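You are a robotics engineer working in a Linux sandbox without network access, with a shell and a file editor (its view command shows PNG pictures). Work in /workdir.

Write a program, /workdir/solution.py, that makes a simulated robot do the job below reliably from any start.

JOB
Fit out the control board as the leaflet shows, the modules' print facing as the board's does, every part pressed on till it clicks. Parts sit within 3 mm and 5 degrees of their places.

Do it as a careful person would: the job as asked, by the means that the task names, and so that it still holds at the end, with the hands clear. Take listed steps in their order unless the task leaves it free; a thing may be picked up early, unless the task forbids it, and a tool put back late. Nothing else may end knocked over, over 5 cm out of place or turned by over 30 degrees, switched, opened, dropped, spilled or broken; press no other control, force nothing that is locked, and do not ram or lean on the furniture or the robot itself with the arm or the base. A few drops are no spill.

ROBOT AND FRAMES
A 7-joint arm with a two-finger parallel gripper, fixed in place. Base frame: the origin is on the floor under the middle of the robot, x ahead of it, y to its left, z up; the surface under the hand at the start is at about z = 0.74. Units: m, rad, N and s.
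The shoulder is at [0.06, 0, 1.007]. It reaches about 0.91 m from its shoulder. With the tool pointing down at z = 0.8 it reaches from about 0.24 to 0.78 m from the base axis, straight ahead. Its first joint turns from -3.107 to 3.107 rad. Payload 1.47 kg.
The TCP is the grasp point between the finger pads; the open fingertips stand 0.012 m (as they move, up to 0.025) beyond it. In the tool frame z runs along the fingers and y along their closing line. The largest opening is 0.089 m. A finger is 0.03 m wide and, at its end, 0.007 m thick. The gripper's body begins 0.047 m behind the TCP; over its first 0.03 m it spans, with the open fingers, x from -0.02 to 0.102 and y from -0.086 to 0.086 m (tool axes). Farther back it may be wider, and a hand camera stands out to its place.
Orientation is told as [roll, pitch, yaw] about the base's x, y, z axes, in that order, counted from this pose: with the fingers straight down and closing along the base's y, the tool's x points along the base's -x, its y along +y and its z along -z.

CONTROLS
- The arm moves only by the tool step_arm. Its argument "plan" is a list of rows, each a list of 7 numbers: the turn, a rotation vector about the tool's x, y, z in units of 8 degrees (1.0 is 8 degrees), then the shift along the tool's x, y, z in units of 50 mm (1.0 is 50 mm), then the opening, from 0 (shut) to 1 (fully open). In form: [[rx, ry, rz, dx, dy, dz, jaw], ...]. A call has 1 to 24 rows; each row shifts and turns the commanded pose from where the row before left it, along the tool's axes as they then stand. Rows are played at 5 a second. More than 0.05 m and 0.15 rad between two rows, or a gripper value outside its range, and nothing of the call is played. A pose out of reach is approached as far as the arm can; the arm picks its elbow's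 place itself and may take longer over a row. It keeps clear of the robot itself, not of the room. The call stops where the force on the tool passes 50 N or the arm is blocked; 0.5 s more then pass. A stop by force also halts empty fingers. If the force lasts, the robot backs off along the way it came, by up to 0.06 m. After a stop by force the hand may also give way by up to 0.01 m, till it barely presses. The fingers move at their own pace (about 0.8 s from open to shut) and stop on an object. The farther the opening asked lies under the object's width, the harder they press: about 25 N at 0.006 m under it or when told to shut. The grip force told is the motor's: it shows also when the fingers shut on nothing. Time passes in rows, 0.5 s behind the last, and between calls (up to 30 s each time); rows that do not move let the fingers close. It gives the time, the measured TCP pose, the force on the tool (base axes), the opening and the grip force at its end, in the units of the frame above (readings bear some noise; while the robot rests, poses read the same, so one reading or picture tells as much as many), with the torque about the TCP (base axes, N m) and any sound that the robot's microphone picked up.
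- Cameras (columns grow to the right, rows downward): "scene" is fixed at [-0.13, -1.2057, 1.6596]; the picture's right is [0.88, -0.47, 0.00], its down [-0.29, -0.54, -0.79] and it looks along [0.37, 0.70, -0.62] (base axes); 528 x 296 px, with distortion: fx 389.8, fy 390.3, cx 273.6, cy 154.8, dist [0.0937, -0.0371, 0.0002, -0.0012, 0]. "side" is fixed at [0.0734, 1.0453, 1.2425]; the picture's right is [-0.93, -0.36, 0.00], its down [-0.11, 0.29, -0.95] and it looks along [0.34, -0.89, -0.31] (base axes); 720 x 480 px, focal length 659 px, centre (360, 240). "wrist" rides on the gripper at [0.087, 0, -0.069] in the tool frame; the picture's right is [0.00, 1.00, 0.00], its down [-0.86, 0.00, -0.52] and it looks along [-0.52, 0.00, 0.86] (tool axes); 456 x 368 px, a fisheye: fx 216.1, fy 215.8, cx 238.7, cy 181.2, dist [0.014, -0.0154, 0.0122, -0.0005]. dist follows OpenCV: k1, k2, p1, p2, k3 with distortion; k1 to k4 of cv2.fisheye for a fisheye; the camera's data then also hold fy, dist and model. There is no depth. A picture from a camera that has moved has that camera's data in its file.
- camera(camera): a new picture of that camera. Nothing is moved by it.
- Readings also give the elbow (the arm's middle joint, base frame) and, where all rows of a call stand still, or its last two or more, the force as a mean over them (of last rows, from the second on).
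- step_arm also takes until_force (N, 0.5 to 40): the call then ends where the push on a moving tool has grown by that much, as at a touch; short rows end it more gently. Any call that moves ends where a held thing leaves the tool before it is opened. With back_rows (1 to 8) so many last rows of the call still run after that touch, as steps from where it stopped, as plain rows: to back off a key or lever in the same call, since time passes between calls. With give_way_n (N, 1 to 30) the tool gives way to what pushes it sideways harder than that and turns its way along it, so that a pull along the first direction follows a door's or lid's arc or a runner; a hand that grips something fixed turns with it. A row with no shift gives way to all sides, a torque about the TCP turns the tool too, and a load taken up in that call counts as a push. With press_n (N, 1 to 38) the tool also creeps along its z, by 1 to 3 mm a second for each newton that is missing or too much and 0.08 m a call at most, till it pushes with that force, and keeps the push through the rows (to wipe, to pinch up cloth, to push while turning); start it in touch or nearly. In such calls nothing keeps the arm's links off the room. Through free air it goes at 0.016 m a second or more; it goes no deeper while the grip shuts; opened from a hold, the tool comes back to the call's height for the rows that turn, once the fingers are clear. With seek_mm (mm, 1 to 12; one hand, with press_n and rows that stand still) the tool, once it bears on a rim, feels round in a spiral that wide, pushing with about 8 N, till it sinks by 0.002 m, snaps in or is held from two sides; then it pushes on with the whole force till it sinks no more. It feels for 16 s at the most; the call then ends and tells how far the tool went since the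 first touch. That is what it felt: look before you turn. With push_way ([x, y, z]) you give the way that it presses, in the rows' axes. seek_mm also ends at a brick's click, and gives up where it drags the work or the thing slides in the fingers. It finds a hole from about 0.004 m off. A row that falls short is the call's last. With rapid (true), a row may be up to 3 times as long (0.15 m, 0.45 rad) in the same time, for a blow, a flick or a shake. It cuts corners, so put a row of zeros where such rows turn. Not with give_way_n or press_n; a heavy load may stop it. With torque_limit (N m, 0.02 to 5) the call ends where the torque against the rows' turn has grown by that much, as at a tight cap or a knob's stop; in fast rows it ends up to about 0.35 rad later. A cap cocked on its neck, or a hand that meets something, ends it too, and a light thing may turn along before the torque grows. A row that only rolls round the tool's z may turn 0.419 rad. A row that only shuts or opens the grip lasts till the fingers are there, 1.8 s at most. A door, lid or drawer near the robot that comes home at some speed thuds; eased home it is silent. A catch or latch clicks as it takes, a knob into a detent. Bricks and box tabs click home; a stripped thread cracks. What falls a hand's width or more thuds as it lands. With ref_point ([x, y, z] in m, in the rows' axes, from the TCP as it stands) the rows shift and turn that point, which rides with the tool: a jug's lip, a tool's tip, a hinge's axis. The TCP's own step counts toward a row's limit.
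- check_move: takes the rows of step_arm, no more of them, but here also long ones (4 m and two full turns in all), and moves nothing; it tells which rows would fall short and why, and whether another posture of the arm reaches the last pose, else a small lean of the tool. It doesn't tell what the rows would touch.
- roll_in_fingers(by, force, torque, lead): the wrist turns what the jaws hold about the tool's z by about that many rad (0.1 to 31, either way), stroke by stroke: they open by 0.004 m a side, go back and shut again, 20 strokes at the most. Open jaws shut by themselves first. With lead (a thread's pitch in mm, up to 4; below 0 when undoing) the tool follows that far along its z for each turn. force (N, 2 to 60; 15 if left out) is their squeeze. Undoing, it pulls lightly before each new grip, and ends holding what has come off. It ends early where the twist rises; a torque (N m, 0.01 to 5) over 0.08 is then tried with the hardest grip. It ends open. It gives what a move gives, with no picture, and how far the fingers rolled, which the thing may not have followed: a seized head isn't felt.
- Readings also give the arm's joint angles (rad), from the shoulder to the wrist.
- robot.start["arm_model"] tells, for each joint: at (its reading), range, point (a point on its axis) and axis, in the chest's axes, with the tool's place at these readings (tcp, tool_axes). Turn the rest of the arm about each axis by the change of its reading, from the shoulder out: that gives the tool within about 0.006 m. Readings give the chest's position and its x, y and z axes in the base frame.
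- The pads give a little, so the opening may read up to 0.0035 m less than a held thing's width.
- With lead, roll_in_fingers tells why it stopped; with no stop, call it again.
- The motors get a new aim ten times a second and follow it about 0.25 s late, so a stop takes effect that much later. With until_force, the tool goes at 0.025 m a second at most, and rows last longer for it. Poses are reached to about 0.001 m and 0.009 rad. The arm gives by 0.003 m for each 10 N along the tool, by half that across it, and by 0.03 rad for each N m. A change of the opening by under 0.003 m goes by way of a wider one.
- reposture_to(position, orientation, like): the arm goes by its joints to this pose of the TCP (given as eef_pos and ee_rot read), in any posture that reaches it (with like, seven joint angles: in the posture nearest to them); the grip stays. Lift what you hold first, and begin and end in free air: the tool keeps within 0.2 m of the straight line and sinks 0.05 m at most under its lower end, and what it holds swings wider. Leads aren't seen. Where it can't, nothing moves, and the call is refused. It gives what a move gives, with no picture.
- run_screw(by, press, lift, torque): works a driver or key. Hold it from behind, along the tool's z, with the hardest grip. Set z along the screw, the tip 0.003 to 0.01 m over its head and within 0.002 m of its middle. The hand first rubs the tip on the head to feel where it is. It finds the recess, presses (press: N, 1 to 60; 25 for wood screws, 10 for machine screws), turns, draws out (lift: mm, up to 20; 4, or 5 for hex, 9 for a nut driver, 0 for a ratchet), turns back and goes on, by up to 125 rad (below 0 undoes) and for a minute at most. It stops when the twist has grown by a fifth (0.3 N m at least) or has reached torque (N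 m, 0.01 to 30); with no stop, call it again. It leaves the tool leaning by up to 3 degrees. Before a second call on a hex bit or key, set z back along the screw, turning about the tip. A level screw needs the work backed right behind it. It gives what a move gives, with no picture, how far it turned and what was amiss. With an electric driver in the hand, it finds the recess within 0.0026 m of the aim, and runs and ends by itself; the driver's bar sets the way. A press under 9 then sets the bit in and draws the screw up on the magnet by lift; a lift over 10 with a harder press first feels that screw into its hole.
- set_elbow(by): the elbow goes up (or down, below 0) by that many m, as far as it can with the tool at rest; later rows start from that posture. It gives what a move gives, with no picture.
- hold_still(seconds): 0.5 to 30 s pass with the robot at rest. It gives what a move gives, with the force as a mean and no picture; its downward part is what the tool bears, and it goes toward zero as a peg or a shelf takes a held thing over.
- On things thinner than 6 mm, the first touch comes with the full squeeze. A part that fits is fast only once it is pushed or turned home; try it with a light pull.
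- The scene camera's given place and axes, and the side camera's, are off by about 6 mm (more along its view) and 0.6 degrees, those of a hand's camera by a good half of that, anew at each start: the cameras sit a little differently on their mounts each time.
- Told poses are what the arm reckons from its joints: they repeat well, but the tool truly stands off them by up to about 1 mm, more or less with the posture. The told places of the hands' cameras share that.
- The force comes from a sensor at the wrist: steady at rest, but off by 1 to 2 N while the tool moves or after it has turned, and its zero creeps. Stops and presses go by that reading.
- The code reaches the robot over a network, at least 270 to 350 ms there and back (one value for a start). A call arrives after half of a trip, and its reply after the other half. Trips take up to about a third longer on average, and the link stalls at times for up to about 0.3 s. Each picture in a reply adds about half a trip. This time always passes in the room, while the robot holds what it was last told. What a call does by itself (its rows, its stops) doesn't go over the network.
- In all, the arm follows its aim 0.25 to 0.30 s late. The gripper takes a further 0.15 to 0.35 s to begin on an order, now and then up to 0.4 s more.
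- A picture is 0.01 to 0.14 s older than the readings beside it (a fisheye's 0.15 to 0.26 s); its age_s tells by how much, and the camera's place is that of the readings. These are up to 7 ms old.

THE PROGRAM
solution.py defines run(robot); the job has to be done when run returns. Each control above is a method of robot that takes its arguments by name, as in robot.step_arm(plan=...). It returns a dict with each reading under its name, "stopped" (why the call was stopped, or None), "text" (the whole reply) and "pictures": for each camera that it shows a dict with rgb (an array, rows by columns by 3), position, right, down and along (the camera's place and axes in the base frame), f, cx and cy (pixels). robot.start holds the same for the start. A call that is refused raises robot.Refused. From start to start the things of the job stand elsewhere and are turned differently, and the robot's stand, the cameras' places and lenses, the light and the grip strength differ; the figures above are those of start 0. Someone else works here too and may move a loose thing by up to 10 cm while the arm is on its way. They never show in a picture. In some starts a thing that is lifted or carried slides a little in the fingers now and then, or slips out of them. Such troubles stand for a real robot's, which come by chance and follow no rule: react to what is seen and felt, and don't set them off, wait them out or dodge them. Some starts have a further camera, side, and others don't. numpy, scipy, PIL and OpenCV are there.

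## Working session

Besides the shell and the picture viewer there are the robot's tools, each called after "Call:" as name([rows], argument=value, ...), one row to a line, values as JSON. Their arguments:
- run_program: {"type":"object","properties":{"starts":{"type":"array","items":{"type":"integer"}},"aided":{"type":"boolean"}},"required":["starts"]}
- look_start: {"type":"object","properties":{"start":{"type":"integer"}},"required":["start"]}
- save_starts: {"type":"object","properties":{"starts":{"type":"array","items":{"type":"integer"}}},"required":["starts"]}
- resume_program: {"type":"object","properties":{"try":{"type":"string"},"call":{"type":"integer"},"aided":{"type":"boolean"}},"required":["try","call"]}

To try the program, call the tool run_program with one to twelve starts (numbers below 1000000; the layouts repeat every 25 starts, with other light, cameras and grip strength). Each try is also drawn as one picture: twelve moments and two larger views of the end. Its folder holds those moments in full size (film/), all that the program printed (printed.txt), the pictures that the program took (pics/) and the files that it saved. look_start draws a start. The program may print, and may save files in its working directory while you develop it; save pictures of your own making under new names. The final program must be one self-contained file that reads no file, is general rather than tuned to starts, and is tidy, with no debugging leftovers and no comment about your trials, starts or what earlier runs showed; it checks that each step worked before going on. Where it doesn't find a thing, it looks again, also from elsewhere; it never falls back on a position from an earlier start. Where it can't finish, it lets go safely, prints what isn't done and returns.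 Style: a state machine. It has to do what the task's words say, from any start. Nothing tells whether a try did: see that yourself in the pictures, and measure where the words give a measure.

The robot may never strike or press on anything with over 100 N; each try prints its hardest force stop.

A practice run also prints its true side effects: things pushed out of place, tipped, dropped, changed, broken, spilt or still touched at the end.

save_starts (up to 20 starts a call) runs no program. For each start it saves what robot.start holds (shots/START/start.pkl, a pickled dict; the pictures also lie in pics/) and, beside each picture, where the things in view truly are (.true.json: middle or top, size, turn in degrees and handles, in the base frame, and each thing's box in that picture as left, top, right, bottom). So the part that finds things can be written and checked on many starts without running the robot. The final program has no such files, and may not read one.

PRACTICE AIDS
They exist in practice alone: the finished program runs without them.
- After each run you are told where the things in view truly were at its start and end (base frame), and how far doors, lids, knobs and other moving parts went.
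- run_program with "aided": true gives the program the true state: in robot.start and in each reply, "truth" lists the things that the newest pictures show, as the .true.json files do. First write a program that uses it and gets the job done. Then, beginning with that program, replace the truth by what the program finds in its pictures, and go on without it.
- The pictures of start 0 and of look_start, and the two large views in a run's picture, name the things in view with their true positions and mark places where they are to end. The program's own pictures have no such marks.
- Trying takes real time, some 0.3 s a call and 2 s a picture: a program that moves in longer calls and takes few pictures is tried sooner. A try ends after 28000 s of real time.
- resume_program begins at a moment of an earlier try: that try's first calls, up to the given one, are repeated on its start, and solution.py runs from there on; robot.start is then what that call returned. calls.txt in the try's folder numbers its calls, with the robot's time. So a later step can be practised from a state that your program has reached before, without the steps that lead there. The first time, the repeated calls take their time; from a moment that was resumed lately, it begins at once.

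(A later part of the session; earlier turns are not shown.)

View /workdir/runs/023_start2246/film.png

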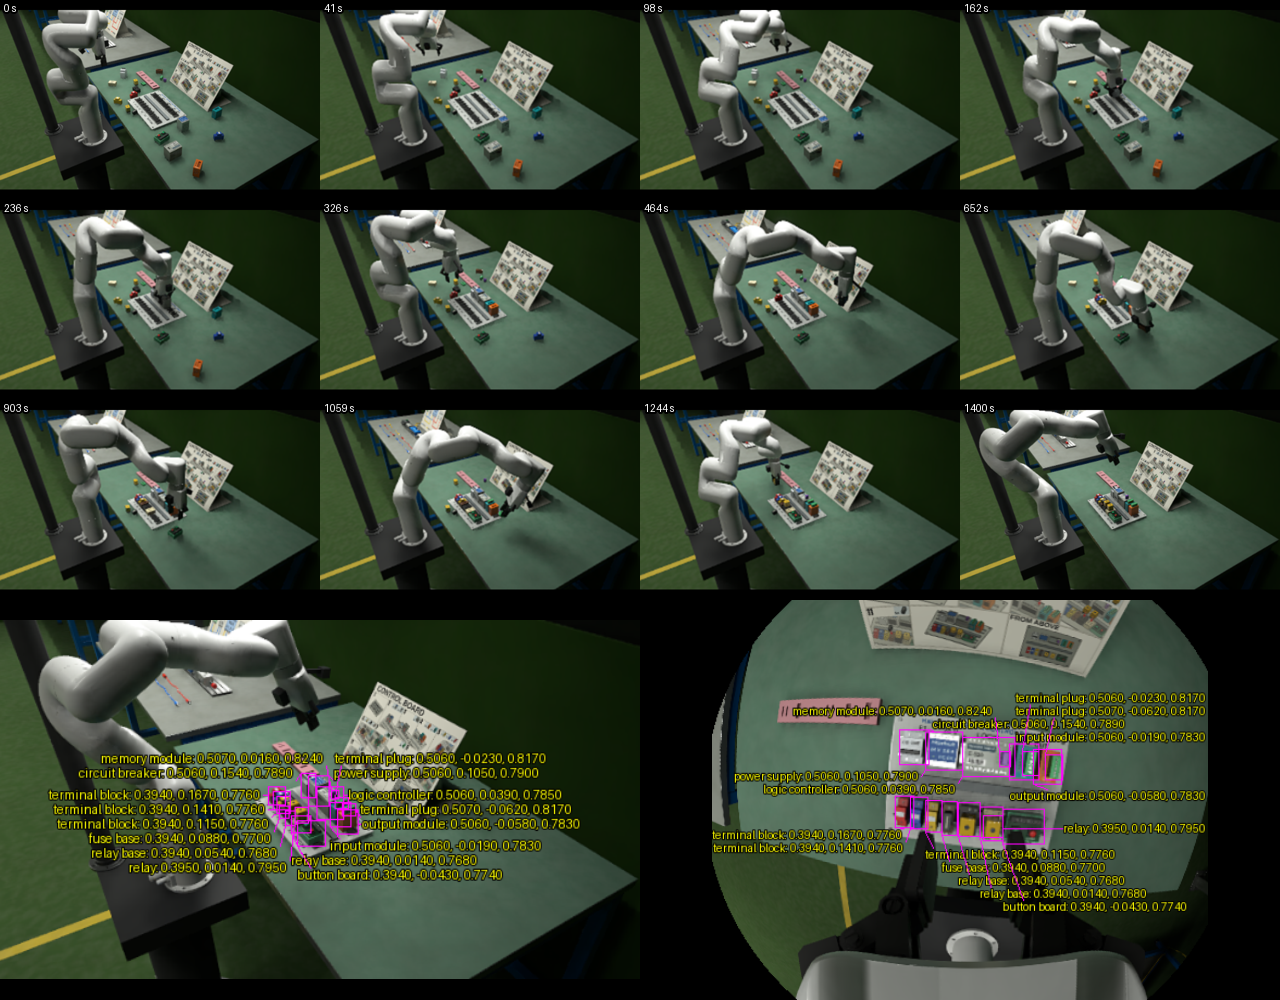

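View /tmp/a.png

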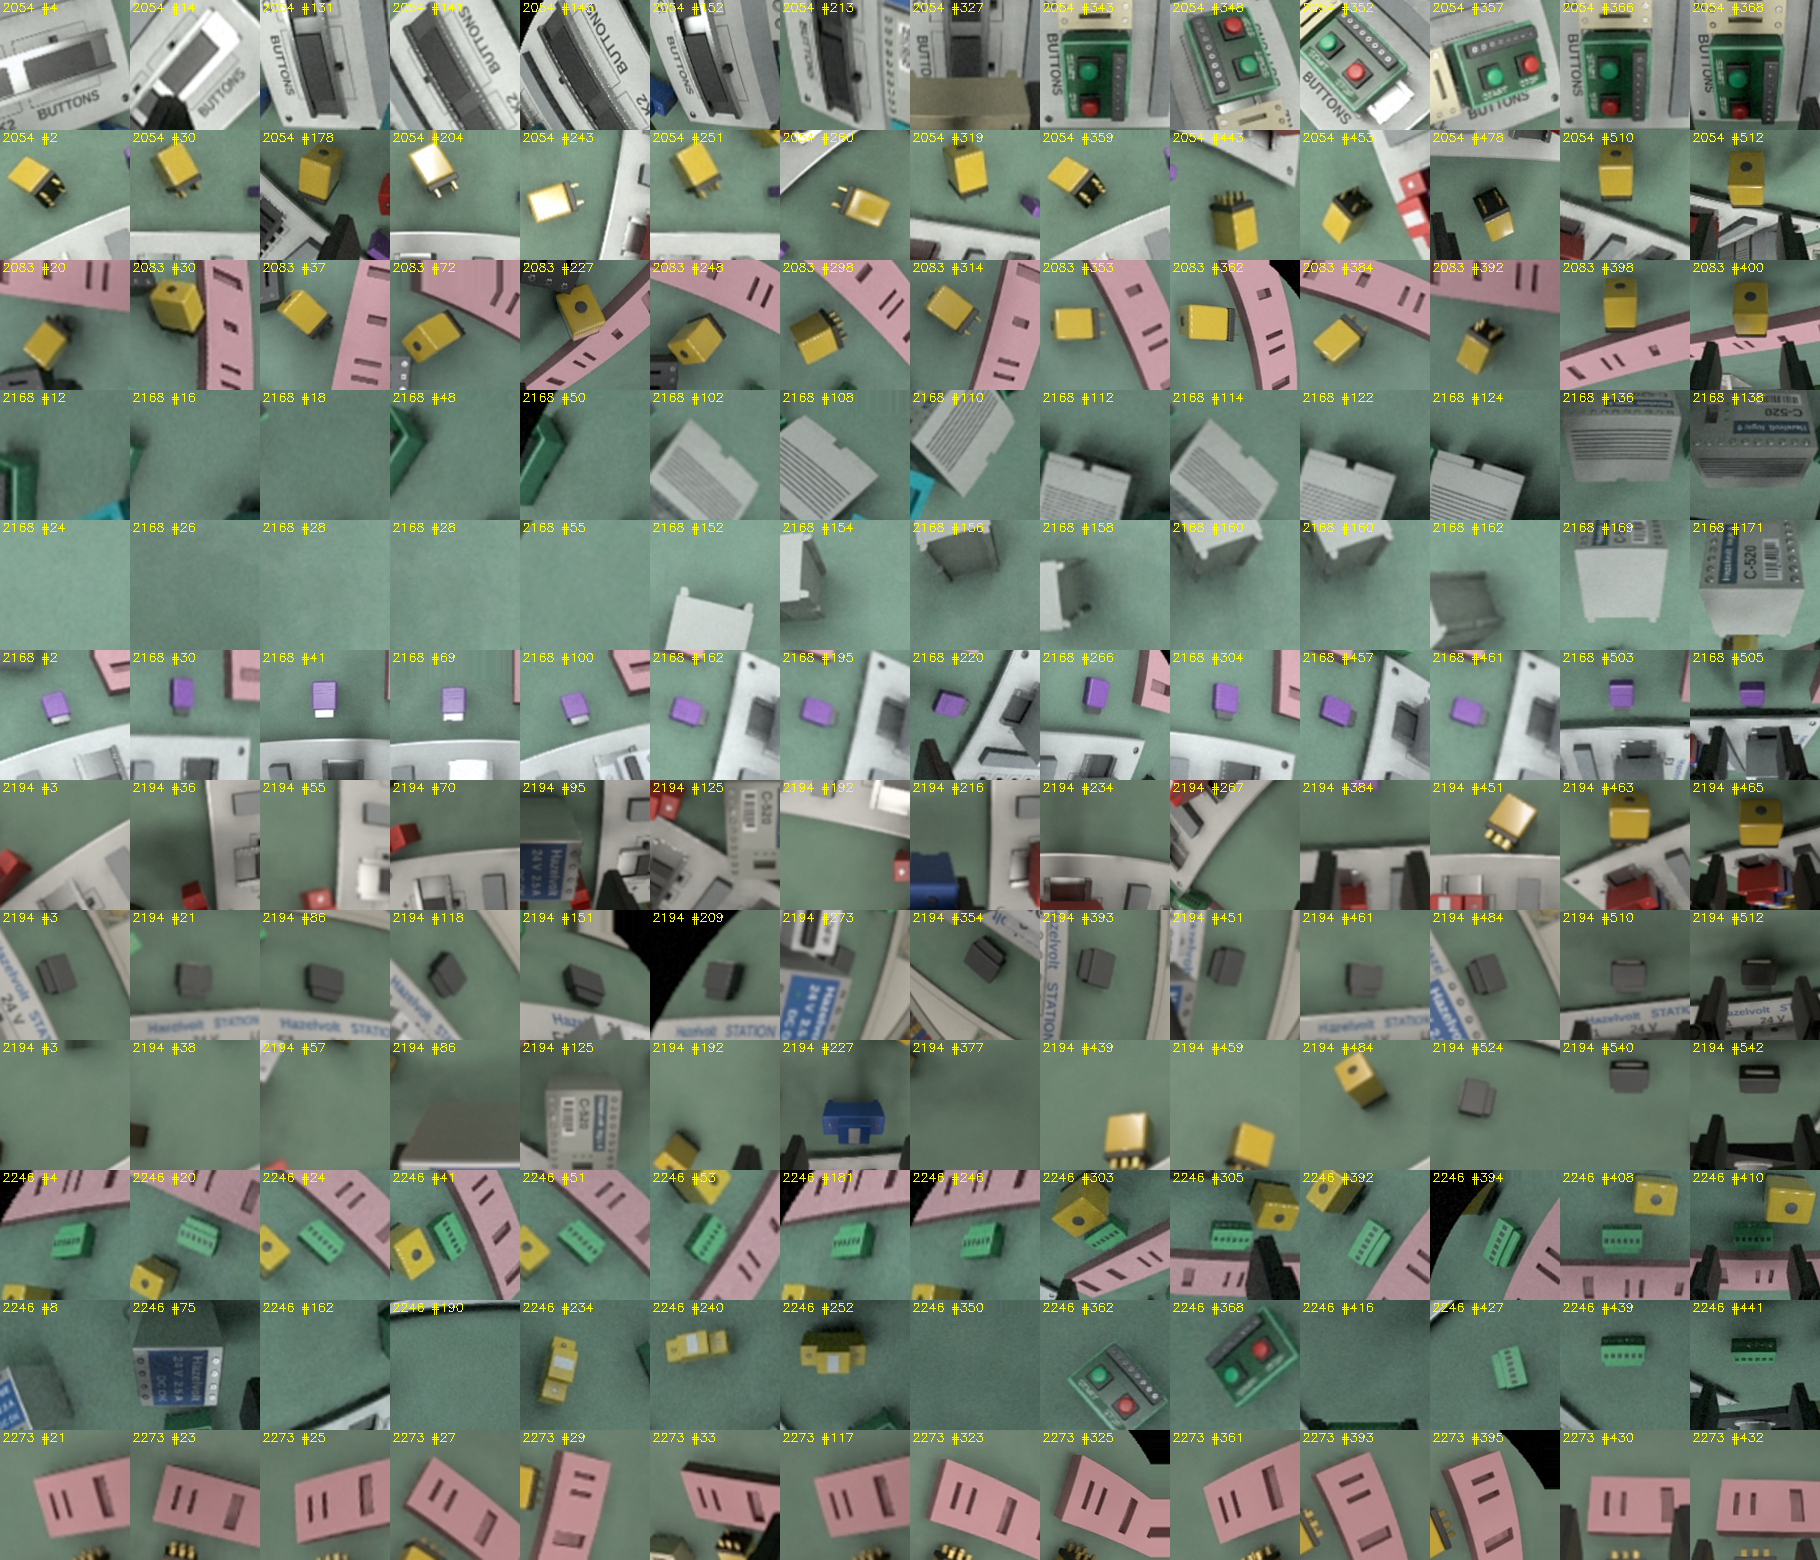

